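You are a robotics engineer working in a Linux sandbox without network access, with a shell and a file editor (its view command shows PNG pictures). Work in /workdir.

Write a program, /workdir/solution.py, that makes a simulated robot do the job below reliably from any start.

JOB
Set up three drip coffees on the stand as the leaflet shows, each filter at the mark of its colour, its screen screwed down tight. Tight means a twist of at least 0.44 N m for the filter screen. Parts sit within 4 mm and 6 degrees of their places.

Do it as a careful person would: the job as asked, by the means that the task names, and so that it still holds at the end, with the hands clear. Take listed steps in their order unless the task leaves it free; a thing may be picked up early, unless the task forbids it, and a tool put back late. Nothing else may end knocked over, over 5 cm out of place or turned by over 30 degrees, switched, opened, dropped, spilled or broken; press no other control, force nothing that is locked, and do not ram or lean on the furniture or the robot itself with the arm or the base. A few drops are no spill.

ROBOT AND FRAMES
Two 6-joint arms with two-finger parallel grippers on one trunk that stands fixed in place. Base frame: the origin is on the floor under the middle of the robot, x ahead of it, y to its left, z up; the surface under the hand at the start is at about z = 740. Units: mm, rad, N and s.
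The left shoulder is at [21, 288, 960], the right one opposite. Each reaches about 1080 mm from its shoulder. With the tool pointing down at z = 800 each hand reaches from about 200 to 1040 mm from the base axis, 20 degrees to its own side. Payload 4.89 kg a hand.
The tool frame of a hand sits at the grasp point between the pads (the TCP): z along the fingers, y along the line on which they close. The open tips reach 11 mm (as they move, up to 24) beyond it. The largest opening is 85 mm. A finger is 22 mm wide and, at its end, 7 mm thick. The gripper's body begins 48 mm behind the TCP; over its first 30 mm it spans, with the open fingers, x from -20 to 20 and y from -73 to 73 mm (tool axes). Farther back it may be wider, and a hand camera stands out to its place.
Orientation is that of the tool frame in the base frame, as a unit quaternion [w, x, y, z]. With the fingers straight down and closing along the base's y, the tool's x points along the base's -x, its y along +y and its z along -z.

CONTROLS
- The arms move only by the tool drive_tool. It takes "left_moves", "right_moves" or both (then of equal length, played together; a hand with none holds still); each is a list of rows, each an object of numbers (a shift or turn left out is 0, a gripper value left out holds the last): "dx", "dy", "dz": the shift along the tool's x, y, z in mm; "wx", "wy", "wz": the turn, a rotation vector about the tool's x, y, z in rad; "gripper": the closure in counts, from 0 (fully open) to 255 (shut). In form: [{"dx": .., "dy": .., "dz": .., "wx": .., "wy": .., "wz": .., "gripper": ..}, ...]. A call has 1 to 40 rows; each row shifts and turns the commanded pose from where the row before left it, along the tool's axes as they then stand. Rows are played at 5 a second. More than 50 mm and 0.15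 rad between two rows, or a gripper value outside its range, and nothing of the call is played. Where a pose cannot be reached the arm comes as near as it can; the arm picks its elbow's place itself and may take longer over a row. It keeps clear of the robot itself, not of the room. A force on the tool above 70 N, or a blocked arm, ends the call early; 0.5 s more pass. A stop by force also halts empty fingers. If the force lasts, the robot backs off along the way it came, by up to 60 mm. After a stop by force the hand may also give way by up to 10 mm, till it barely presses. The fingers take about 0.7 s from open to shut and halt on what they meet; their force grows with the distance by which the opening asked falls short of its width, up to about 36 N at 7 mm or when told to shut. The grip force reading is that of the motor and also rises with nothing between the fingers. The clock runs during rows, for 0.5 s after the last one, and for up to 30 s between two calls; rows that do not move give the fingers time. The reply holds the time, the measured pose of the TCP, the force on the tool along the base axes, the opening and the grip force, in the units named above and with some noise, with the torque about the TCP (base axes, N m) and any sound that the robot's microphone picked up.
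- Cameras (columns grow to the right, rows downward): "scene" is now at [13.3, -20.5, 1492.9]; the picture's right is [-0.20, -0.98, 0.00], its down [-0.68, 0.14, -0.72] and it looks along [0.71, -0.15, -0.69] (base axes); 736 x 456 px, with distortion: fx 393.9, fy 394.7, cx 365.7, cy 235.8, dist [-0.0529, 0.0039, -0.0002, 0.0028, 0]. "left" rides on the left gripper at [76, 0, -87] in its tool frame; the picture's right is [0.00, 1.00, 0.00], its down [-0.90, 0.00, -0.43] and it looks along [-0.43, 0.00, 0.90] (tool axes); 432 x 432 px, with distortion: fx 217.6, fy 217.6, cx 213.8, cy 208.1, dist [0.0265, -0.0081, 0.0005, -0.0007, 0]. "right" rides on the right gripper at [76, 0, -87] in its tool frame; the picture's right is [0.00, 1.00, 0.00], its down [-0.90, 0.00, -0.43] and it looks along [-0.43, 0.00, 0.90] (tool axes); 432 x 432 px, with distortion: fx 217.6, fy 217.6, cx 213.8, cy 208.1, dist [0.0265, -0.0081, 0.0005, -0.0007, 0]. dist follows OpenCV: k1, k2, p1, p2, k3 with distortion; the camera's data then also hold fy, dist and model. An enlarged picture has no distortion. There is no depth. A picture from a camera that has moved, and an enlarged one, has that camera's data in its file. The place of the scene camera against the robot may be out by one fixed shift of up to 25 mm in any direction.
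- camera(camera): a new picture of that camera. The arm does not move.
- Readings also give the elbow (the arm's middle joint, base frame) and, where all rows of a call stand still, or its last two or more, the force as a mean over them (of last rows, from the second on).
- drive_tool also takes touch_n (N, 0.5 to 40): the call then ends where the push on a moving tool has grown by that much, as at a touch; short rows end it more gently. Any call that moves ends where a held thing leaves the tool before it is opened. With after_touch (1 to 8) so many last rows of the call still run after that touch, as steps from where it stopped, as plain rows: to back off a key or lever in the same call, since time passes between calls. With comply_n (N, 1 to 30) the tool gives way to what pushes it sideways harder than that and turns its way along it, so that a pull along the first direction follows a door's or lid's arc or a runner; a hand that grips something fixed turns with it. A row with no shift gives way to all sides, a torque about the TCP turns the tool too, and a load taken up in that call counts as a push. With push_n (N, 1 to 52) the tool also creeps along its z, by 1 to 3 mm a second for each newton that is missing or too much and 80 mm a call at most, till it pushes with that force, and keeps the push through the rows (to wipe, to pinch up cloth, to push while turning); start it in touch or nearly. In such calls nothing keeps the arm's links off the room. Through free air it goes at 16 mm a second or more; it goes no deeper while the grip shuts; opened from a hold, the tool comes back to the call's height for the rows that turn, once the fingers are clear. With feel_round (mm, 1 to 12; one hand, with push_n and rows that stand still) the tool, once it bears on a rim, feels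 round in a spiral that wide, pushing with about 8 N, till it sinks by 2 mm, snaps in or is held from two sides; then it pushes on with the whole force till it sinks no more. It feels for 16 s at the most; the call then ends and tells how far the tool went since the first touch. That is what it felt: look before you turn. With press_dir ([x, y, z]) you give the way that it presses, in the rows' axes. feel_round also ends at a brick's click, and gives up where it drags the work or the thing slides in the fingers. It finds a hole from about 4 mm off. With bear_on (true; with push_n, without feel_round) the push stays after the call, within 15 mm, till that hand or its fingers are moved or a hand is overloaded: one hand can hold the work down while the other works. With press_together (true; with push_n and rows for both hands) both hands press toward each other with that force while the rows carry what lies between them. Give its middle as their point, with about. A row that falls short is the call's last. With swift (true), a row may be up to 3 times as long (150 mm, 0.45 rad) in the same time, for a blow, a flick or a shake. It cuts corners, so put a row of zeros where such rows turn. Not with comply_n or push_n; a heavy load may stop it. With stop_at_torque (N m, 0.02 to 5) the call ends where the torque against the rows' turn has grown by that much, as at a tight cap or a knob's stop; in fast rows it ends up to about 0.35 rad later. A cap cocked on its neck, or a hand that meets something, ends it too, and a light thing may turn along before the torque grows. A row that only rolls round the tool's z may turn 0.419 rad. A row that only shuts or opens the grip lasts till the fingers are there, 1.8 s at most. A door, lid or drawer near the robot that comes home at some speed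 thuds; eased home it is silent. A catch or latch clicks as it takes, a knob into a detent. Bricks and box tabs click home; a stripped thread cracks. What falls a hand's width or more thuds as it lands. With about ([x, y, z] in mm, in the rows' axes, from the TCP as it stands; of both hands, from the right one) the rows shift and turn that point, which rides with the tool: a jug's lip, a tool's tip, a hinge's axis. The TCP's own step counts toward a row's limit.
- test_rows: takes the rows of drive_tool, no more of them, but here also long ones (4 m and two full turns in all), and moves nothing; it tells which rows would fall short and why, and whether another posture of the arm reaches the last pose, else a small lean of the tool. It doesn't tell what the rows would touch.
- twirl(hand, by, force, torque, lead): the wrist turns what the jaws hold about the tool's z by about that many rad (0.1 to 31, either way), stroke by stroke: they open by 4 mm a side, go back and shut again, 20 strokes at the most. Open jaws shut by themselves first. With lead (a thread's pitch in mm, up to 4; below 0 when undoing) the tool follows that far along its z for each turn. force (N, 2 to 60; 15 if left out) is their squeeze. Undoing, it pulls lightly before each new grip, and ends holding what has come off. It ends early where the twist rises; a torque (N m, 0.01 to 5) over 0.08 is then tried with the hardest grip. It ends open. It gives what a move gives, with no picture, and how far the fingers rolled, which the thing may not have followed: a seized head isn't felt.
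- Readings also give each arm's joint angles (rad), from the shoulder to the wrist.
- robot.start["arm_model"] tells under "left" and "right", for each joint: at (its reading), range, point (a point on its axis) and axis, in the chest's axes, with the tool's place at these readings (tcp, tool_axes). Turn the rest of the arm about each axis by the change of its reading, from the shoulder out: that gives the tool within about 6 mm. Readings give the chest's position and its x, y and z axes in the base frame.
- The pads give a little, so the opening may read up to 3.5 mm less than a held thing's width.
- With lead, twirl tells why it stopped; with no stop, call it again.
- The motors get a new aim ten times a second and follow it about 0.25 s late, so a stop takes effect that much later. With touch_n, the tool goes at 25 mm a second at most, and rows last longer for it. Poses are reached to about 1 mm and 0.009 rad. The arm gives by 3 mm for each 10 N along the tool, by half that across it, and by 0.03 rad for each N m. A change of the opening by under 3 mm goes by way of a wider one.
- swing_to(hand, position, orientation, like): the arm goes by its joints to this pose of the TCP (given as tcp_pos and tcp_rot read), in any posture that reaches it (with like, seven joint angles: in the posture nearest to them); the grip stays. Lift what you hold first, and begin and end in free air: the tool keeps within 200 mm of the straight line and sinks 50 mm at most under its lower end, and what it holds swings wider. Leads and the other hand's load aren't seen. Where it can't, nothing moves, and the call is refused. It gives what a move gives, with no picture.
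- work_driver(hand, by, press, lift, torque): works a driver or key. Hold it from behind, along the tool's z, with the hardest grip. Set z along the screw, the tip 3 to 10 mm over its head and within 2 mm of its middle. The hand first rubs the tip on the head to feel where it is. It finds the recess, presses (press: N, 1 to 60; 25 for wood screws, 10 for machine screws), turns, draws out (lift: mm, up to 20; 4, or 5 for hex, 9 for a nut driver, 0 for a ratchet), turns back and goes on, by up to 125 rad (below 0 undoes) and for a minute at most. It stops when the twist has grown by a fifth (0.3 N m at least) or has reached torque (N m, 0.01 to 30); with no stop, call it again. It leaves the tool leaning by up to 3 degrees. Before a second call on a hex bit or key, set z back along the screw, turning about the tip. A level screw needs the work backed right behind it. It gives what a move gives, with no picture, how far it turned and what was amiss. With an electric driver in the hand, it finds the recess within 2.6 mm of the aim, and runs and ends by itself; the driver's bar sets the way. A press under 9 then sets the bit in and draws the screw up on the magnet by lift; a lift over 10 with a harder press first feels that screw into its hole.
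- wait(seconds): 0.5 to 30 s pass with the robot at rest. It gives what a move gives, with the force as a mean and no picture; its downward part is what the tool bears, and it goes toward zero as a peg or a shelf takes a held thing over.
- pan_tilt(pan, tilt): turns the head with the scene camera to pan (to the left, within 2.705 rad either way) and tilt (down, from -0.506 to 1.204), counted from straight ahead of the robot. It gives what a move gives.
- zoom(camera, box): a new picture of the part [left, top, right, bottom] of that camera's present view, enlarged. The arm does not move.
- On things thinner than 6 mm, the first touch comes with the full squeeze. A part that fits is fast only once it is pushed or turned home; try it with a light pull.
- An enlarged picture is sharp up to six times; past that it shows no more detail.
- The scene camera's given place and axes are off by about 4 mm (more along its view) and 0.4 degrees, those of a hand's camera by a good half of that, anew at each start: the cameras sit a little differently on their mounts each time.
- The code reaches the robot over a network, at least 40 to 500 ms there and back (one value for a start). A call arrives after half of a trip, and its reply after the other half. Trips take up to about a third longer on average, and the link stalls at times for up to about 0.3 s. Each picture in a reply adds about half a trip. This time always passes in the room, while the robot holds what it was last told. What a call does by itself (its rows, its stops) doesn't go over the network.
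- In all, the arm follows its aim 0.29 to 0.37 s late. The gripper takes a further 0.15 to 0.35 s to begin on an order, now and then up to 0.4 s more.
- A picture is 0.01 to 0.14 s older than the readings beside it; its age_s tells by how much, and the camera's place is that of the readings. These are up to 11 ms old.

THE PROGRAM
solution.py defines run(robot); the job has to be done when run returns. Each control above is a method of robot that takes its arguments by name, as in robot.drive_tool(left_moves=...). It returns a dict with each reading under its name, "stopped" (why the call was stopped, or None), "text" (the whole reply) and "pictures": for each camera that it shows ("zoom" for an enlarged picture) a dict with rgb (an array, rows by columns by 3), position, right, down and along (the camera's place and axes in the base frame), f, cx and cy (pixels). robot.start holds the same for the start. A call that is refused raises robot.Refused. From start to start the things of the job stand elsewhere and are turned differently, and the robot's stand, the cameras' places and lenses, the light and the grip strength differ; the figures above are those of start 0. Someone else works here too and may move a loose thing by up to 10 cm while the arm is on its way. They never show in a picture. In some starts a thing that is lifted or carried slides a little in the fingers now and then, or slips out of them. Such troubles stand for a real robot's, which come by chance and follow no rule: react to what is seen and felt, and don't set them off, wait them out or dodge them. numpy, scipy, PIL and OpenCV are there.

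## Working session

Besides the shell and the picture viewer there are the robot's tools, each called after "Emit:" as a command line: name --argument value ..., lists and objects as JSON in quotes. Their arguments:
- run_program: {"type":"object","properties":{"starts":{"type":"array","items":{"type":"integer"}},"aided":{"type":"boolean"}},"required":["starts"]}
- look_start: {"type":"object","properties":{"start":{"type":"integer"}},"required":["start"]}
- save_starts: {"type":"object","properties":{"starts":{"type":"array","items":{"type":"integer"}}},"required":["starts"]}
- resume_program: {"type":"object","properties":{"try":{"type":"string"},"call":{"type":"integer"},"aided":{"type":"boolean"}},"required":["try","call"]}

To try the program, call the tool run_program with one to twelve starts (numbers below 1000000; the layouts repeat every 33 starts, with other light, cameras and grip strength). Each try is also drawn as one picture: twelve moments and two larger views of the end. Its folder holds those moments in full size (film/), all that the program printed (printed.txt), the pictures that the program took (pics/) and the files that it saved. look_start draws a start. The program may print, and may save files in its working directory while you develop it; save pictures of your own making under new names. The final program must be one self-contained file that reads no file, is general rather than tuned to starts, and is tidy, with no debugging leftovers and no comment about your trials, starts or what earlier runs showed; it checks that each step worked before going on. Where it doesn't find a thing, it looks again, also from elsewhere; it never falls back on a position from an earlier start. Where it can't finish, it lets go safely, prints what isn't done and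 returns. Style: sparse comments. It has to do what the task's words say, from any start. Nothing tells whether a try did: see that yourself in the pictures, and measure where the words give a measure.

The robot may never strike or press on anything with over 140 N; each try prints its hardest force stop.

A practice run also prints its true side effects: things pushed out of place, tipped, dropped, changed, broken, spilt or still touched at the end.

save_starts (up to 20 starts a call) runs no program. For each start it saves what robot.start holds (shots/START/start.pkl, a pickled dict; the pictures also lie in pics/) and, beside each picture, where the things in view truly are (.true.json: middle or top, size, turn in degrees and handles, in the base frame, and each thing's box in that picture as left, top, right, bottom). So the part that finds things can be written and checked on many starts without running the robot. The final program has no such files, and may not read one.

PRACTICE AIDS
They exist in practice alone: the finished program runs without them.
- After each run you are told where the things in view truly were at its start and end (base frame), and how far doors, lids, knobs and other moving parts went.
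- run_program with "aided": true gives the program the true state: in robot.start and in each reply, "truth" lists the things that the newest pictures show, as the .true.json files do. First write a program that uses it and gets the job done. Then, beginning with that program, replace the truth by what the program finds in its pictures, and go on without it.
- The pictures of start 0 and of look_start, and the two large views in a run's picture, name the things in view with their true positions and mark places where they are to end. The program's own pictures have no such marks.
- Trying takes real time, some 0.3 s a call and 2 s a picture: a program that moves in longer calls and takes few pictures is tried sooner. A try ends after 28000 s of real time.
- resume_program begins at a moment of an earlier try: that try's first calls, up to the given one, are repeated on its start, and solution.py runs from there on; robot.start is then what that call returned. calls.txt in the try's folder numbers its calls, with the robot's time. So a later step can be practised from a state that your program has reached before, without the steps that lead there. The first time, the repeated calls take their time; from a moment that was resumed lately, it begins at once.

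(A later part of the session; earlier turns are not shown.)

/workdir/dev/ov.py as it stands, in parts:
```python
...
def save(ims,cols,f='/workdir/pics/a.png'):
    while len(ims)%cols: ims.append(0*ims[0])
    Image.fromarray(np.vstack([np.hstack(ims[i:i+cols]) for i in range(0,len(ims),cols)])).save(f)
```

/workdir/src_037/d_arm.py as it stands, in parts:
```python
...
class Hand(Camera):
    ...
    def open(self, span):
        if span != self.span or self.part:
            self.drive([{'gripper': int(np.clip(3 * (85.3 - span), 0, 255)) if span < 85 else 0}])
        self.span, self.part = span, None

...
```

View /tmp/m.png

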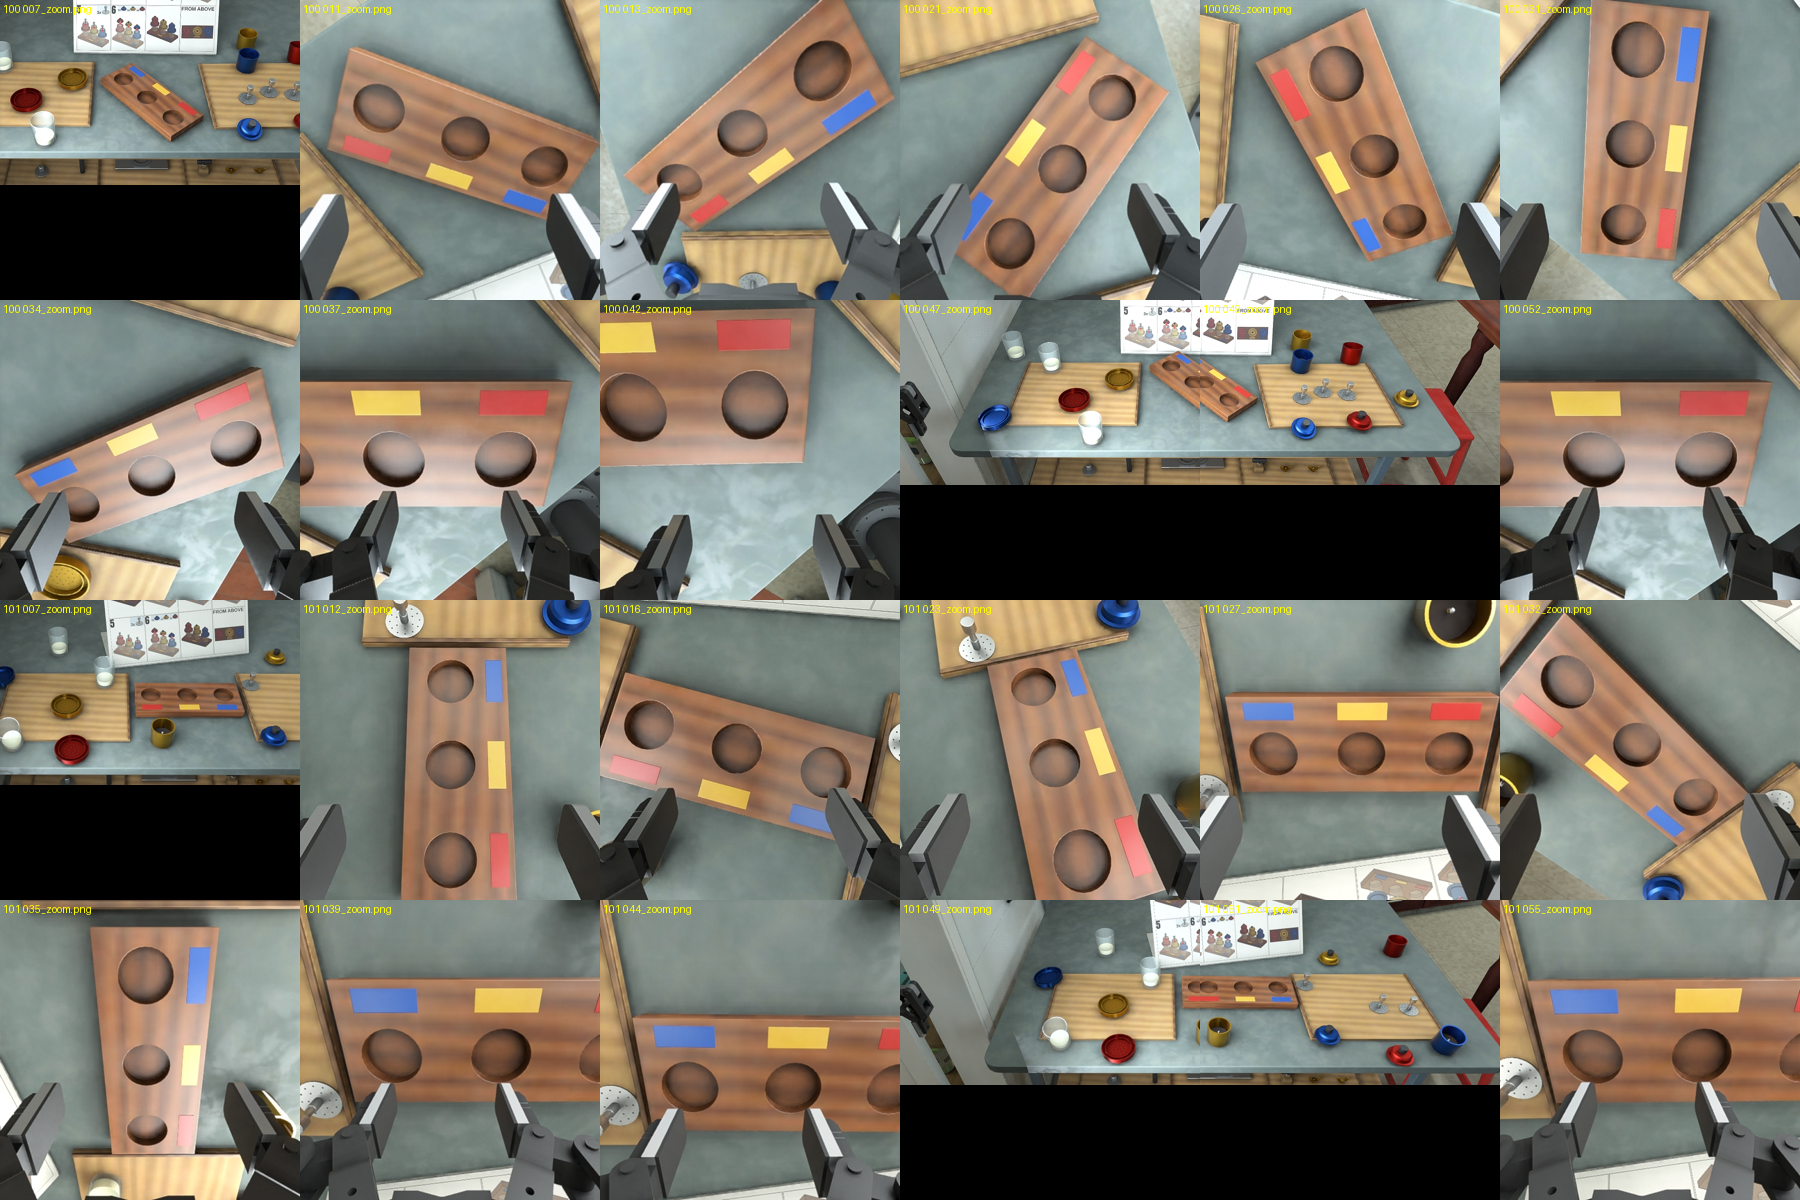

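```bash
cd /workdir && sed -n 636,660p runs/037_start102/calls.txt | tr '\n' ';'; python - <<'E'
from PIL import Image, ImageDraw
import glob,os
def pics(s,lo,hi):
    f=sorted(glob.glob(f'runs/037_start{s}/pics/*_zoom.png'),key=lambda p:int(os.path.basename(p).split('_')[0]))
    z=[int(l.split()[0]) for l in open(f'runs/037_start{s}/calls.txt') if 'zoom' in l]
    return [(c,p) for c,p in zip(z,f) if lo<=c<=hi]
L=pics(102,636,668)[:10]
M=pics(100,680,712)[:10]
W=Image.new('RGB',(5*320,4*300))
for r,LL in enumerate((L,M)):
  for i,(c,p) in enumerate(LL):
    im=Image.open(p).convert('RGB'); im.thumbnail((320,300)); ImageDraw.Draw(im).text((3,3),f'{(102,100)[r]} call {c}',fill=(255,255,0))
    W.paste(im,((i%5)*320,(2*r+i//5)*300))
W.save('/tmp/m.png')
E
```

```text
636 1038.0 s drive_tool;637 1041.3 s drive_tool;638 1042.8 s drive_tool;639 1044.2 s drive_tool;640 1045.3 s drive_tool;641 1046.8 s drive_tool;642 1050.6 s drive_tool;643 1050.8 s zoom;644 1051.2 s zoom;645 1052.9 s drive_tool;646 1054.7 s drive_tool;647 1056.3 s drive_tool;648 1057.9 s drive_tool;649 1059.7 s drive_tool;650 1064.7 s drive_tool;651 1065.9 s pan_tilt;652 1066.1 s zoom;653 1066.5 s zoom;654 1066.8 s zoom;655 1067.2 s zoom;656 1073.6 s drive_tool;657 1073.8 s zoom;658 1074.2 s zoom;659 1075.9 s drive_tool;660 1077.7 s drive_tool;
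```

View /tmp/m.png

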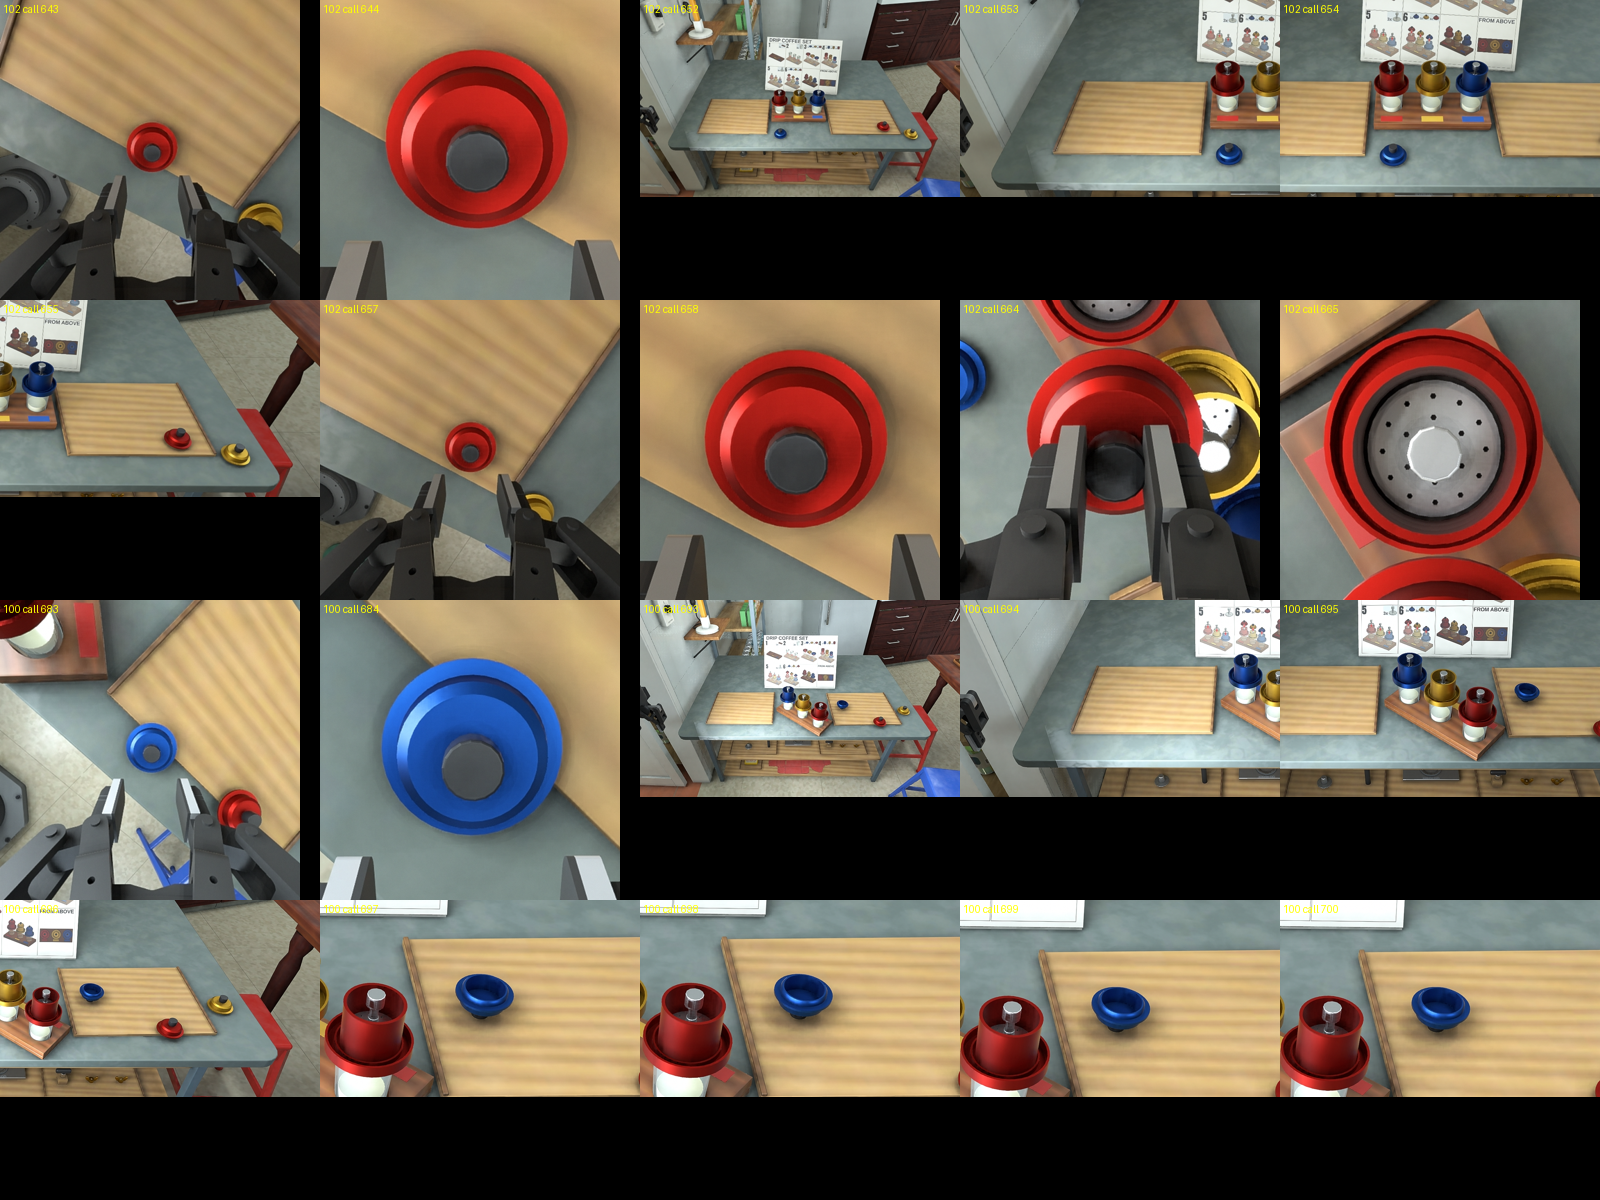

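Emit:
run_program --starts '[112,113,114,115,116,117,118,119,120,121,122,123]'

```text
start 112: the program ran to its end; ended at 1081 s after 702 calls; force stops 0; side effects: none; picture: runs/038_start112/film.png
truly, at the start (base frame, mm): coffee stand middle [784.0, -104.0, 752.0], turned -13.0 degrees; milk glass middle [936.0, 306.0, 784.0], turned -69.0 degrees; red drip saucer middle [725.0, 416.0, 749.0], turned 98.0 degrees; red filter cup middle [835.0, -242.0, 765.0], turned 68.0 degrees; red filter lid middle [1078.0, -510.0, 758.0], turned -178.0 degrees; milk glass middle [961.0, 147.0, 780.0], turned -49.0 degrees; gold drip saucer middle [694.0, 103.0, 757.0], turned -119.0 degrees; gold filter cup middle [901.0, -330.0, 773.0], turned -90.0 degrees; gold filter lid middle [904.0, -480.0, 766.0], turned -70.0 degrees; milk glass middle [832.0, 85.0, 784.0], turned -124.0 degrees; blue drip saucer middle [813.0, 284.0, 757.0], turned 14.0 degrees; blue filter cup middle [645.0, -339.0, 765.0], turned -83.0 degrees; blue filter lid middle [632.0, -452.0, 758.0], turned 132.0 degrees; filter screen middle [730.0, -314.0, 769.0], turned 66.0 degrees; filter screen middle [795.0, -426.0, 769.0], turned 178.0 degrees; filter screen middle [828.0, -508.0, 769.0], turned 100.0 degrees
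truly, at the end (base frame, mm): coffee stand middle [776.0, -112.0, 752.0], turned 4.0 degrees; milk glass middle [868.0, -96.0, 788.0], turned -101.0 degrees; red drip saucer middle [681.0, -111.0, 827.0], turned 50.0 degrees; red filter cup middle [682.0, -112.0, 852.0], turned 79.0 degrees; red filter lid middle [681.0, -112.0, 889.0], turned -148.0 degrees; milk glass middle [682.0, -111.0, 788.0], turned -82.0 degrees; gold drip saucer middle [775.0, -104.0, 827.0], turned -114.0 degrees; gold filter cup middle [776.0, -104.0, 852.0], turned -76.0 degrees; gold filter lid middle [775.0, -104.0, 889.0], turned -41.0 degrees; milk glass middle [775.0, -103.0, 788.0], turned -138.0 degrees; blue drip saucer middle [869.0, -96.0, 827.0], turned -4.0 degrees; blue filter cup middle [869.0, -97.0, 852.0], turned -68.0 degrees; blue filter lid middle [869.0, -97.0, 889.0], turned 163.0 degrees; filter screen middle [869.0, -97.0, 866.0], turned 82.0 degrees
Well 1 is set up, its screen tightened with 0.60 N m.
Well 2 is set up, its screen tightened with 0.62 N m.
Well 3 is set up, its screen tightened with 0.56 N m.

start 113: the program ran to its end; ended at 1280 s after 801 calls; force stops 0; side effects: none; picture: runs/038_start113/film.png
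truly, at the start (base frame, mm): coffee stand middle [825.0, -120.0, 752.0], turned -90.0 degrees; milk glass middle [965.0, 233.0, 776.0], turned 75.0 degrees; red drip saucer middle [699.0, 146.0, 757.0], turned 134.0 degrees; red filter cup middle [938.0, -529.0, 773.0], turned -176.0 degrees; red filter lid middle [815.0, -636.0, 758.0], turned 113.0 degrees; milk glass middle [816.0, 190.0, 784.0], turned -168.0 degrees; gold drip saucer middle [682.0, -123.0, 749.0], turned 51.0 degrees; gold filter cup middle [967.0, -607.0, 765.0], turned 102.0 degrees; gold filter lid middle [672.0, -631.0, 758.0], turned -61.0 degrees; milk glass middle [822.0, 288.0, 784.0], turned -4.0 degrees; blue drip saucer middle [717.0, 288.0, 757.0], turned 159.0 degrees; blue filter cup middle [701.0, -407.0, 773.0], turned -6.0 degrees; blue filter lid middle [618.0, -318.0, 758.0], turned 3.0 degrees; filter screen middle [796.0, -300.0, 769.0], turned -95.0 degrees; filter screen middle [895.0, -373.0, 769.0], turned 104.0 degrees; filter screen middle [844.0, -540.0, 769.0], turned -21.0 degrees
truly, at the end (base frame, mm): coffee stand middle [825.0, -120.0, 752.0], turned -90.0 degrees; milk glass middle [833.0, -25.0, 788.0], turned 43.0 degrees; red drip saucer middle [833.0, -26.0, 827.0], turned 120.0 degrees; red filter cup middle [833.0, -26.0, 852.0], turned -146.0 degrees; red filter lid middle [832.0, -26.0, 889.0], turned 159.0 degrees; milk glass middle [833.0, -119.0, 788.0], turned 173.0 degrees; gold drip saucer middle [833.0, -119.0, 827.0], turned 44.0 degrees; gold filter cup middle [832.0, -120.0, 852.0], turned 140.0 degrees; gold filter lid middle [832.0, -120.0, 889.0], turned -16.0 degrees; milk glass middle [833.0, -213.0, 788.0], turned -34.0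 degrees; blue drip saucer middle [833.0, -214.0, 827.0], turned 144.0 degrees; blue filter cup middle [832.0, -214.0, 852.0], turned 10.0 degrees; blue filter lid middle [832.0, -213.0, 889.0], turned 17.0 degrees
Well 1 is set up, its screen tightened with 0.55 N m.
Well 2 is set up, its screen tightened with 0.58 N m.
Well 3 is set up, its screen tightened with 0.57 N m.

start 114: the program ran to its end; ended at 1238 s after 787 calls; force stops 0; side effects: none; picture: runs/038_start114/film.png
truly, at the start (base frame, mm): coffee stand middle [825.0, -70.0, 752.0], turned -90.0 degrees; milk glass middle [668.0, 191.0, 780.0], turned 101.0 degrees; red drip saucer middle [676.0, 314.0, 754.0], turned -109.0 degrees; red filter cup middle [813.0, -583.0, 765.0], turned -89.0 degrees; red filter lid middle [678.0, -383.0, 763.0], turned 0.0 degrees; milk glass middle [779.0, 191.0, 784.0], turned 81.0 degrees; gold drip saucer middle [698.0, 20.0, 749.0], turned 84.0 degrees; gold filter cup middle [795.0, -493.0, 773.0], turned 3.0 degrees; gold filter lid middle [686.0, -151.0, 758.0], turned 144.0 degrees; milk glass middle [1002.0, 344.0, 776.0], turned 71.0 degrees; blue drip saucer middle [758.0, 451.0, 749.0], turned -127.0 degrees; blue filter cup middle [1123.0, -450.0, 765.0], turned -8.0 degrees; blue filter lid middle [899.0, -388.0, 766.0], turned 95.0 degrees; filter screen middle [815.0, -280.0, 769.0], turned -90.0 degrees; filter screen middle [804.0, -411.0, 769.0], turned -16.0 degrees; filter screen middle [695.0, -481.0, 769.0], turned -103.0 degrees
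truly, at the end (base frame, mm): coffee stand middle [825.0, -70.0, 752.0], turned -90.0 degrees; milk glass middle [834.0, 25.0, 788.0], turned 85.0 degrees; red drip saucer middle [833.0, 25.0, 827.0], turned -143.0 degrees; red filter cup middle [833.0, 24.0, 852.0], turned -45.0 degrees; red filter lid middle [833.0, 24.0, 889.0], turned 30.0 degrees; milk glass middle [835.0, -70.0, 788.0], turned 74.0 degrees; gold drip saucer middle [834.0, -70.0, 827.0], turned 70.0 degrees; gold filter cup middle [834.0, -70.0, 852.0], turned 34.0 degrees; gold filter lid middle [834.0, -71.0, 889.0], turned 140.0 degrees; milk glass middle [834.0, -163.0, 788.0], turned 26.0 degrees; blue drip saucer middle [833.0, -164.0, 827.0], turned -154.0 degrees; blue filter cup middle [834.0, -164.0, 852.0], turned 9.0 degrees; blue filter lid middle [833.0, -166.0, 889.0], turned 108.0 degrees; filter screen middle [834.0, -164.0, 866.0], turned -87.0 degrees
Trouble: stopped in row 4 (left hand): the held thing left the tool; the commanded pose is now the measured one
Trouble: the fingers missed the gold lid
Well 1 is set up, its screen tightened with 0.62 N m.
Well 2 is set up, its screen tightened with 0.61 N m.
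Well 3 is set up, its screen tightened with 0.60 N m.

start 115: the program ran to its end; ended at 2266 s after 1464 calls; force stops 0; side effects: none; picture: runs/038_start115/film.png
truly, at the start (base frame, mm): coffee stand middle [883.0, -71.0, 752.0], turned -91.0 degrees; milk glass middle [935.0, 155.0, 784.0], turned 91.0 degrees; red drip saucer middle [778.0, 238.0, 757.0], turned -91.0 degrees; red filter cup middle [789.0, -282.0, 773.0], turned 169.0 degrees; red filter lid middle [872.0, -500.0, 766.0], turned -84.0 degrees; milk glass middle [946.0, 284.0, 784.0], turned 120.0 degrees; gold drip saucer middle [729.0, 59.0, 752.0], turned 93.0 degrees; gold filter cup middle [954.0, -270.0, 773.0], turned -96.0 degrees; gold filter lid middle [796.0, -386.0, 766.0], turned -6.0 degrees; milk glass middle [1048.0, 282.0, 776.0], turned 82.0 degrees; blue drip saucer middle [820.0, 374.0, 757.0], turned 164.0 degrees; blue filter cup middle [976.0, -474.0, 773.0], turned -27.0 degrees; blue filter lid middle [703.0, -117.0, 758.0], turned -51.0 degrees; filter screen middle [870.0, -301.0, 769.0], turned 178.0 degrees; filter screen middle [888.0, -369.0, 769.0], turned 172.0 degrees; filter screen middle [703.0, -409.0, 761.0], turned 107.0 degrees
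truly, at the end (base frame, mm): coffee stand middle [856.0, -71.0, 752.0], turned -82.0 degrees; milk glass middle [851.0, 23.0, 788.0], turned -37.0 degrees; red drip saucer middle [850.0, 24.0, 827.0], turned -106.0 degrees; red filter cup middle [850.0, 24.0, 852.0], turned -172.0 degrees; red filter lid middle [850.0, 24.0, 889.0], turned -53.0 degrees; milk glass middle [864.0, -69.0, 788.0], turned 104.0 degrees; gold drip saucer middle [863.0, -69.0, 827.0], turned 14.0 degrees; gold filter cup middle [863.0, -70.0, 852.0], turned -75.0 degrees; gold filter lid middle [862.0, -70.0, 889.0], turned 23.0 degrees; milk glass middle [878.0, -162.0, 788.0], turned 38.0 degrees; blue drip saucer middle [877.0, -162.0, 827.0], turned 111.0 degrees; blue filter cup middle [876.0, -163.0, 852.0], turned -13.0 degrees; blue filter lid middle [877.0, -164.0, 889.0], turned -48.0 degrees; filter screen middle [863.0, -70.0, 866.0], turned -167.0 degrees
Trouble: stopped in row 7 (left hand): the held thing left the tool; the commanded pose is now the measured one
Trouble: the glass is not where it was
Trouble: the glass is not where it was
Trouble: a glass is missing
Trouble: a glass is missing
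Trouble: the glass is not where it was
Trouble: the glass is not where it was
Trouble: stopped in row 4 (right hand): the held thing left the tool; the commanded pose is now the measured one
Well 1 is set up, its screen tightened with 0.58 N m.
Well 2 is set up, its screen tightened with 0.56 N m.
Well 3 is set up, its screen tightened with 0.54 N m.

start 116: the program ran to its end; ended at 1237 s after 764 calls; force stops 0; side effects: none; picture: runs/038_start116/film.png
truly, at the start (base frame, mm): coffee stand middle [825.0, -120.0, 752.0], turned -90.0 degrees; milk glass middle [868.0, 298.0, 784.0], turned 39.0 degrees; red drip saucer middle [731.0, 234.0, 757.0], turned -29.0 degrees; red filter cup middle [962.0, -557.0, 769.0], turned 178.0 degrees; red filter lid middle [909.0, -335.0, 766.0], turned 25.0 degrees; milk glass middle [1080.0, 174.0, 776.0], turned 136.0 degrees; gold drip saucer middle [765.0, 90.0, 757.0], turned -90.0 degrees; gold filter cup middle [1016.0, -448.0, 765.0], turned 2.0 degrees; gold filter lid middle [650.0, -529.0, 758.0], turned 8.0 degrees; milk glass middle [877.0, 144.0, 784.0], turned -108.0 degrees; blue drip saucer middle [1076.0, 338.0, 749.0], turned 180.0 degrees; blue filter cup middle [719.0, -188.0, 765.0], turned 83.0 degrees; blue filter lid middle [694.0, -36.0, 758.0], turned -159.0 degrees; filter screen middle [812.0, -369.0, 769.0], turned -102.0 degrees; filter screen middle [806.0, -463.0, 769.0], turned 114.0 degrees; filter screen middle [908.0, -669.0, 761.0], turned 176.0 degrees
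truly, at the end (base frame, mm): coffee stand middle [825.0, -120.0, 752.0], turned -90.0 degrees; milk glass middle [834.0, -213.0, 788.0], turned 2.0 degrees; red drip saucer middle [834.0, -25.0, 827.0], turned -45.0 degrees; red filter cup middle [833.0, -26.0, 852.0], turned -153.0 degrees; red filter lid middle [833.0, -26.0, 889.0], turned 41.0 degrees; milk glass middle [833.0, -25.0, 788.0], turned 105.0 degrees; gold drip saucer middle [833.0, -120.0, 827.0], turned -105.0 degrees; gold filter cup middle [833.0, -121.0, 852.0], turned 30.0 degrees; gold filter lid middle [833.0, -121.0, 889.0], turned 37.0 degrees; milk glass middle [834.0, -119.0, 788.0], turned -124.0 degrees; blue drip saucer middle [833.0, -214.0, 827.0], turned 148.0 degrees; blue filter cup middle [833.0, -215.0, 852.0], turned 81.0 degrees; blue filter lid middle [833.0, -215.0, 889.0], turned -175.0 degrees; filter screen middle [833.0, -121.0, 866.0], turned -88.0 degrees
Well 1 is set up, its screen tightened with 0.61 N m.
Well 2 is set up, its screen tightened with 0.59 N m.
Well 3 is set up, its screen tightened with 0.57 N m.

start 117: the program ran to its end; ended at 1274 s after 779 calls; force stops 0; side effects: none; picture: runs/038_start117/film.png
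truly, at the start (base frame, mm): coffee stand middle [875.0, -70.0, 752.0], turned -90.0 degrees; milk glass middle [868.0, 467.0, 776.0], turned -121.0 degrees; red drip saucer middle [918.0, 161.0, 757.0], turned 89.0 degrees; red filter cup middle [771.0, -459.0, 773.0], turned 91.0 degrees; red filter lid middle [761.0, -145.0, 758.0], turned -87.0 degrees; milk glass middle [1120.0, 300.0, 776.0], turned 84.0 degrees; gold drip saucer middle [729.0, 244.0, 755.0], turned -21.0 degrees; gold filter cup middle [951.0, -280.0, 773.0], turned -90.0 degrees; gold filter lid middle [889.0, -368.0, 766.0], turned 155.0 degrees; milk glass middle [738.0, -16.0, 776.0], turned -45.0 degrees; blue drip saucer middle [690.0, 124.0, 749.0], turned -157.0 degrees; blue filter cup middle [1018.0, -403.0, 765.0], turned 0.0 degrees; blue filter lid middle [725.0, -338.0, 763.0], turned -174.0 degrees; filter screen middle [865.0, -280.0, 769.0], turned -90.0 degrees; filter screen middle [811.0, -359.0, 769.0], turned 174.0 degrees; filter screen middle [865.0, -490.0, 769.0], turned -90.0 degrees
truly, at the end (base frame, mm): coffee stand middle [845.0, -68.0, 752.0], turned -90.0 degrees; milk glass middle [853.0, -161.0, 788.0], turned -166.0 degrees; red drip saucer middle [853.0, 26.0, 827.0], turned 74.0 degrees; red filter cup middle [852.0, 27.0, 852.0], turned 120.0 degrees; red filter lid middle [853.0, 26.0, 889.0], turned -74.0 degrees; milk glass middle [853.0, -67.0, 788.0], turned 68.0 degrees; gold drip saucer middle [852.0, -67.0, 827.0], turned -68.0 degrees; gold filter cup middle [853.0, -68.0, 852.0], turned -76.0 degrees; gold filter lid middle [853.0, -68.0, 889.0], turned 171.0 degrees; milk glass middle [853.0, 27.0, 788.0], turned -47.0 degrees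; blue drip saucer middle [853.0, -161.0, 827.0], turned 172.0 degrees; blue filter cup middle [853.0, -162.0, 852.0], turned 13.0 degrees; blue filter lid middle [853.0, -163.0, 889.0], turned -158.0 degrees; filter screen middle [853.0, -162.0, 866.0], turned -76.0 degrees; filter screen middle [852.0, 27.0, 866.0], turned -149.0 degrees
Well 1 is set up, its screen tightened with 0.58 N m.
Well 2 is set up, its screen tightened with 0.60 N m.
Well 3 is set up, its screen tightened with 0.58 N m.

start 118: the program ran to its end; ended at 1174 s after 751 calls; force stops 0; side effects: none; picture: runs/038_start118/film.png
truly, at the start (base frame, mm): coffee stand middle [825.0, -70.0, 752.0], turned -90.0 degrees; milk glass middle [919.0, 449.0, 776.0], turned -68.0 degrees; red drip saucer middle [916.0, 157.0, 757.0], turned -151.0 degrees; red filter cup middle [1027.0, -405.0, 765.0], turned 63.0 degrees; red filter lid middle [681.0, -598.0, 758.0], turned 128.0 degrees; milk glass middle [1019.0, 274.0, 776.0], turned 34.0 degrees; gold drip saucer middle [681.0, -149.0, 749.0], turned -57.0 degrees; gold filter cup middle [901.0, -280.0, 773.0], turned -90.0 degrees; gold filter lid middle [808.0, -481.0, 766.0], turned -123.0 degrees; milk glass middle [906.0, 344.0, 784.0], turned -18.0 degrees; blue drip saucer middle [775.0, 219.0, 757.0], turned -29.0 degrees; blue filter cup middle [906.0, -447.0, 773.0], turned -163.0 degrees; blue filter lid middle [680.0, -274.0, 764.0], turned -81.0 degrees; filter screen middle [779.0, -280.0, 769.0], turned 117.0 degrees; filter screen middle [802.0, -386.0, 769.0], turned 32.0 degrees; filter screen middle [864.0, -627.0, 761.0], turned -81.0 degrees
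truly, at the end (base frame, mm): coffee stand middle [825.0, -70.0, 752.0], turned -90.0 degrees; milk glass middle [833.0, 24.0, 788.0], turned -99.0 degrees; red drip saucer middle [833.0, 24.0, 827.0], turned -135.0 degrees; red filter cup middle [832.0, 24.0, 852.0], turned 93.0 degrees; red filter lid middle [832.0, 24.0, 889.0], turned 172.0 degrees; milk glass middle [833.0, -69.0, 788.0], turned 18.0 degrees; gold drip saucer middle [832.0, -69.0, 827.0], turned -58.0 degrees; gold filter cup middle [833.0, -69.0, 852.0], turned -75.0 degrees; gold filter lid middle [832.0, -70.0, 889.0], turned -92.0 degrees; milk glass middle [833.0, -164.0, 788.0], turned -64.0 degrees; blue drip saucer middle [832.0, -165.0, 827.0], turned -42.0 degrees; blue filter cup middle [833.0, -164.0, 852.0], turned -147.0 degrees; blue filter lid middle [833.0, -164.0, 889.0], turned -67.0 degrees
Well 1 is set up, its screen tightened with 0.60 N m.
Well 2 is set up, its screen tightened with 0.60 N m.
Well 3 is set up, its screen tightened with 0.61 N m.

start 119: the program ran to its end; ended at 1379 s after 786 calls; force stops 0; side effects: none; picture: runs/038_start119/film.png
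truly, at the start (base frame, mm): coffee stand middle [875.0, -70.0, 752.0], turned -90.0 degrees; milk glass middle [1059.0, 358.0, 776.0], turned 19.0 degrees; red drip saucer middle [743.0, 175.0, 757.0], turned -137.0 degrees; red filter cup middle [870.0, -615.0, 765.0], turned 4.0 degrees; red filter lid middle [685.0, -249.0, 758.0], turned -154.0 degrees; milk glass middle [919.0, 282.0, 784.0], turned -166.0 degrees; gold drip saucer middle [709.0, -30.0, 749.0], turned 93.0 degrees; gold filter cup middle [961.0, -335.0, 773.0], turned 80.0 degrees; gold filter lid middle [784.0, -458.0, 766.0], turned -3.0 degrees; milk glass middle [971.0, 116.0, 784.0], turned 120.0 degrees; blue drip saucer middle [928.0, 438.0, 752.0], turned 130.0 degrees; blue filter cup middle [707.0, -541.0, 765.0], turned 92.0 degrees; blue filter lid middle [690.0, -140.0, 758.0], turned -131.0 degrees; filter screen middle [865.0, -280.0, 769.0], turned -90.0 degrees; filter screen middle [797.0, -378.0, 769.0], turned -118.0 degrees; filter screen middle [901.0, -427.0, 769.0], turned 36.0 degrees
truly, at the end (base frame, mm): coffee stand middle [846.0, -70.0, 752.0], turned -90.0 degrees; milk glass middle [854.0, 25.0, 788.0], turned 47.0 degrees; red drip saucer middle [853.0, 25.0, 827.0], turned -152.0 degrees; red filter cup middle [854.0, 25.0, 852.0], turned 44.0 degrees; red filter lid middle [855.0, 24.0, 889.0], turned -138.0 degrees; milk glass middle [854.0, -162.0, 788.0], turned 168.0 degrees; gold drip saucer middle [854.0, -69.0, 827.0], turned 92.0 degrees; gold filter cup middle [854.0, -70.0, 852.0], turned 95.0 degrees; gold filter lid middle [855.0, -70.0, 889.0], turned 27.0 degrees; milk glass middle [854.0, -69.0, 788.0], turned 104.0 degrees; blue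 drip saucer middle [854.0, -163.0, 827.0], turned 70.0 degrees; blue filter cup middle [854.0, -164.0, 852.0], turned 120.0 degrees; blue filter lid middle [855.0, -164.0, 889.0], turned -133.0 degrees; filter screen middle [854.0, -70.0, 866.0], turned -75.0 degrees; filter screen middle [854.0, 25.0, 866.0], turned -80.0 degrees; filter screen middle [854.0, -164.0, 866.0], turned 59.0 degrees
Well 1 is set up, its screen tightened with 0.57 N m.
Well 2 is set up, its screen tightened with 0.56 N m.
Well 3 is set up, its screen tightened with 0.59 N m.

start 120: the program ran to its end; ended at 1146 s after 735 calls; force stops 0; side effects: none; picture: runs/038_start120/film.png
truly, at the start (base frame, mm): coffee stand middle [825.0, -70.0, 752.0], turned -90.0 degrees; milk glass middle [664.0, 308.0, 780.0], turned 30.0 degrees; red drip saucer middle [946.0, 373.0, 756.0], turned 75.0 degrees; red filter cup middle [1009.0, -363.0, 765.0], turned -152.0 degrees; red filter lid middle [649.0, -442.0, 758.0], turned -80.0 degrees; milk glass middle [646.0, 206.0, 776.0], turned -95.0 degrees; gold drip saucer middle [810.0, 212.0, 757.0], turned 59.0 degrees; gold filter cup middle [938.0, -601.0, 765.0], turned 100.0 degrees; gold filter lid middle [647.0, -528.0, 758.0], turned 104.0 degrees; milk glass middle [956.0, 260.0, 781.0], turned 10.0 degrees; blue drip saucer middle [788.0, 332.0, 757.0], turned -168.0 degrees; blue filter cup middle [648.0, -266.0, 765.0], turned 162.0 degrees; blue filter lid middle [898.0, -269.0, 766.0], turned 10.0 degrees; filter screen middle [808.0, -292.0, 769.0], turned 20.0 degrees; filter screen middle [691.0, -366.0, 769.0], turned -25.0 degrees; filter screen middle [802.0, -477.0, 769.0], turned 131.0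 degrees
truly, at the end (base frame, mm): coffee stand middle [825.0, -70.0, 752.0], turned -90.0 degrees; milk glass middle [833.0, -68.0, 788.0], turned 13.0 degrees; red drip saucer middle [833.0, 24.0, 827.0], turned 104.0 degrees; red filter cup middle [833.0, 25.0, 852.0], turned -123.0 degrees; red filter lid middle [833.0, 24.0, 889.0], turned -49.0 degrees; milk glass middle [833.0, 23.0, 788.0], turned -106.0 degrees; gold drip saucer middle [832.0, -69.0, 827.0], turned 43.0 degrees; gold filter cup middle [833.0, -69.0, 852.0], turned 132.0 degrees; gold filter lid middle [833.0, -69.0, 889.0], turned 149.0 degrees; milk glass middle [834.0, -163.0, 788.0], turned -37.0 degrees; blue drip saucer middle [834.0, -163.0, 827.0], turned 161.0 degrees; blue filter cup middle [835.0, -163.0, 852.0], turned 163.0 degrees; blue filter lid middle [835.0, -164.0, 889.0], turned 25.0 degrees
Well 1 is set up, its screen tightened with 0.62 N m.
Well 2 is set up, its screen tightened with 0.63 N m.
Well 3 is set up, its screen tightened with 0.60 N m.

start 121: the program ran to its end; ended at 1263 s after 775 calls; force stops 0; side effects: none; picture: runs/038_start121/film.png
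truly, at the start (base frame, mm): coffee stand middle [825.0, -120.0, 752.0], turned -90.0 degrees; milk glass middle [650.0, 134.0, 776.0], turned 31.0 degrees; red drip saucer middle [833.0, 228.0, 757.0], turned -2.0 degrees; red filter cup middle [1079.0, -524.0, 765.0], turned 1.0 degrees; red filter lid middle [664.0, -224.0, 758.0], turned 91.0 degrees; milk glass middle [1019.0, 217.0, 776.0], turned -166.0 degrees; gold drip saucer middle [849.0, 80.0, 757.0], turned -94.0 degrees; gold filter cup middle [649.0, -345.0, 765.0], turned -147.0 degrees; gold filter lid middle [674.0, -566.0, 763.0], turned -24.0 degrees; milk glass middle [703.0, -25.0, 776.0], turned 104.0 degrees; blue drip saucer middle [751.0, 383.0, 752.0], turned 124.0 degrees; blue filter cup middle [933.0, -329.0, 773.0], turned -108.0 degrees; blue filter lid middle [668.0, -109.0, 758.0], turned 90.0 degrees; filter screen middle [832.0, -332.0, 769.0], turned -7.0 degrees; filter screen middle [835.0, -424.0, 769.0], turned -133.0 degrees; filter screen middle [787.0, -643.0, 761.0], turned 33.0 degrees
truly, at the end (base frame, mm): coffee stand middle [825.0, -120.0, 752.0], turned -90.0 degrees; milk glass middle [833.0, -119.0, 788.0], turned 16.0 degrees; red drip saucer middle [832.0, -25.0, 827.0], turned -17.0 degrees; red filter cup middle [833.0, -25.0, 852.0], turned 46.0 degrees; red filter lid middle [833.0, -25.0, 889.0], turned 109.0 degrees; milk glass middle [834.0, -213.0, 788.0], turned 163.0 degrees; gold drip saucer middle [833.0, -118.0, 827.0], turned -109.0 degrees; gold filter cup middle [832.0, -119.0, 852.0], turned -135.0 degrees; gold filter lid middle [833.0, -120.0, 889.0], turned 23.0 degrees; milk glass middle [833.0, -25.0, 788.0], turned 104.0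 degrees; blue drip saucer middle [833.0, -214.0, 827.0], turned 77.0 degrees; blue filter cup middle [832.0, -214.0, 852.0], turned -95.0 degrees; blue filter lid middle [833.0, -214.0, 889.0], turned 89.0 degrees; filter screen middle [832.0, -119.0, 866.0], turned 8.0 degrees; filter screen middle [832.0, -214.0, 866.0], turned -111.0 degrees
Well 1 is set up, its screen tightened with 0.60 N m.
Well 2 is set up, its screen tightened with 0.58 N m.
Well 3 is set up, its screen tightened with 0.62 N m.

start 122: the program ran to its end; ended at 1327 s after 759 calls; force stops 0; side effects: none; picture: runs/038_start122/film.png
truly, at the start (base frame, mm): coffee stand middle [825.0, -70.0, 752.0], turned -90.0 degrees; milk glass middle [673.0, 379.0, 781.0], turned 164.0 degrees; red drip saucer middle [765.0, 245.0, 757.0], turned -90.0 degrees; red filter cup middle [857.0, -476.0, 773.0], turned -129.0 degrees; red filter lid middle [751.0, -508.0, 766.0], turned -174.0 degrees; milk glass middle [858.0, 285.0, 784.0], turned 30.0 degrees; gold drip saucer middle [651.0, 92.0, 750.0], turned -151.0 degrees; gold filter cup middle [1068.0, -485.0, 765.0], turned -64.0 degrees; gold filter lid middle [729.0, -277.0, 766.0], turned -91.0 degrees; milk glass middle [906.0, 117.0, 784.0], turned 56.0 degrees; blue drip saucer middle [985.0, 281.0, 749.0], turned -89.0 degrees; blue filter cup middle [657.0, -304.0, 765.0], turned -98.0 degrees; blue filter lid middle [659.0, -62.0, 758.0], turned -174.0 degrees; filter screen middle [887.0, -280.0, 769.0], turned -100.0 degrees; filter screen middle [815.0, -385.0, 769.0], turned -90.0 degrees; filter screen middle [640.0, -422.0, 761.0], turned -175.0 degrees
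truly, at the end (base frame, mm): coffee stand middle [825.0, -70.0, 752.0], turned -90.0 degrees; milk glass middle [833.0, -163.0, 788.0], turned 134.0 degrees; red drip saucer middle [833.0, 25.0, 827.0], turned -107.0 degrees; red filter cup middle [833.0, 24.0, 852.0], turned -100.0 degrees; red filter lid middle [832.0, 24.0, 889.0], turned -144.0 degrees; milk glass middle [833.0, -68.0, 788.0], turned 14.0 degrees; gold drip saucer middle [832.0, -69.0, 827.0], turned 177.0 degrees; gold filter cup middle [833.0, -70.0, 852.0], turned -22.0 degrees; gold filter lid middle [832.0, -70.0, 889.0], turned -76.0 degrees; milk glass middle [833.0, 26.0, 788.0], turned 55.0 degrees; blue drip saucer middle [833.0, -164.0, 827.0], turned -120.0 degrees; blue filter cup middle [833.0, -163.0, 852.0], turned -84.0 degrees; blue filter lid middle [833.0, -163.0, 889.0], turned -176.0 degrees; filter screen middle [833.0, -163.0, 866.0], turned -86.0 degrees; filter screen middle [833.0, -70.0, 866.0], turned -54.0 degrees
Well 1 is set up, its screen tightened with 0.59 N m.
Well 2 is set up, its screen tightened with 0.64 N m.
Well 3 is set up, its screen tightened with 0.58 N m.

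start 123: the program ran to its end; ended at 1332 s after 796 calls; force stops 0; side effects: none; picture: runs/038_start123/film.png
truly, at the start (base frame, mm): coffee stand middle [795.0, -118.0, 752.0], turned -176.0 degrees; milk glass middle [1029.0, 267.0, 776.0], turned 145.0 degrees; red drip saucer middle [765.0, 145.0, 757.0], turned -90.0 degrees; red filter cup middle [751.0, -459.0, 773.0], turned -148.0 degrees; red filter lid middle [831.0, -602.0, 766.0], turned -10.0 degrees; milk glass middle [665.0, 64.0, 780.0], turned 43.0 degrees; gold drip saucer middle [814.0, 260.0, 757.0], turned 114.0 degrees; gold filter cup middle [921.0, -380.0, 773.0], turned -90.0 degrees; gold filter lid middle [947.0, -581.0, 766.0], turned -30.0 degrees; milk glass middle [989.0, 151.0, 776.0], turned -171.0 degrees; blue drip saucer middle [907.0, 38.0, 757.0], turned 30.0 degrees; blue filter cup middle [844.0, -258.0, 765.0], turned 57.0 degrees; blue filter lid middle [621.0, -435.0, 758.0], turned 35.0 degrees; filter screen middle [740.0, -355.0, 769.0], turned 171.0 degrees; filter screen middle [887.0, -488.0, 769.0], turned 41.0 degrees; filter screen middle [659.0, -536.0, 761.0], turned 101.0 degrees
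truly, at the end (base frame, mm): coffee stand middle [795.0, -117.0, 752.0], turned -176.0 degrees; milk glass middle [797.0, -125.0, 788.0], turned 129.0 degrees; red drip saucer middle [890.0, -119.0, 827.0], turned -112.0 degrees; red filter cup middle [889.0, -119.0, 852.0], turned -125.0 degrees; red filter lid middle [889.0, -118.0, 889.0], turned 19.0 degrees; milk glass middle [701.0, -131.0, 788.0], turned 25.0 degrees; gold drip saucer middle [796.0, -125.0, 827.0], turned 64.0 degrees; gold filter cup middle [795.0, -126.0, 852.0], turned -79.0 degrees; gold filter lid middle [795.0, -124.0, 889.0], turned 0.0 degrees; milk glass middle [889.0, -118.0, 788.0], turned 154.0 degrees; blue drip saucer middle [702.0, -131.0, 827.0], turned -48.0 degrees; blue filter cup middle [702.0, -132.0, 852.0], turned 80.0 degrees; blue filter lid middle [701.0, -131.0, 889.0], turned 64.0 degrees; filter screen middle [795.0, -126.0, 866.0], turned -177.0 degrees; filter screen middle [702.0, -132.0, 866.0], turned 74.0 degrees
Trouble: stopped in row 11 (right hand): the held thing left the tool; the commanded pose is now the measured one
Well 1 is set up, its screen tightened with 0.61 N m.
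Well 2 is set up, its screen tightened with 0.61 N m.
Well 3 is set up, its screen tightened with 0.61 N m.
```

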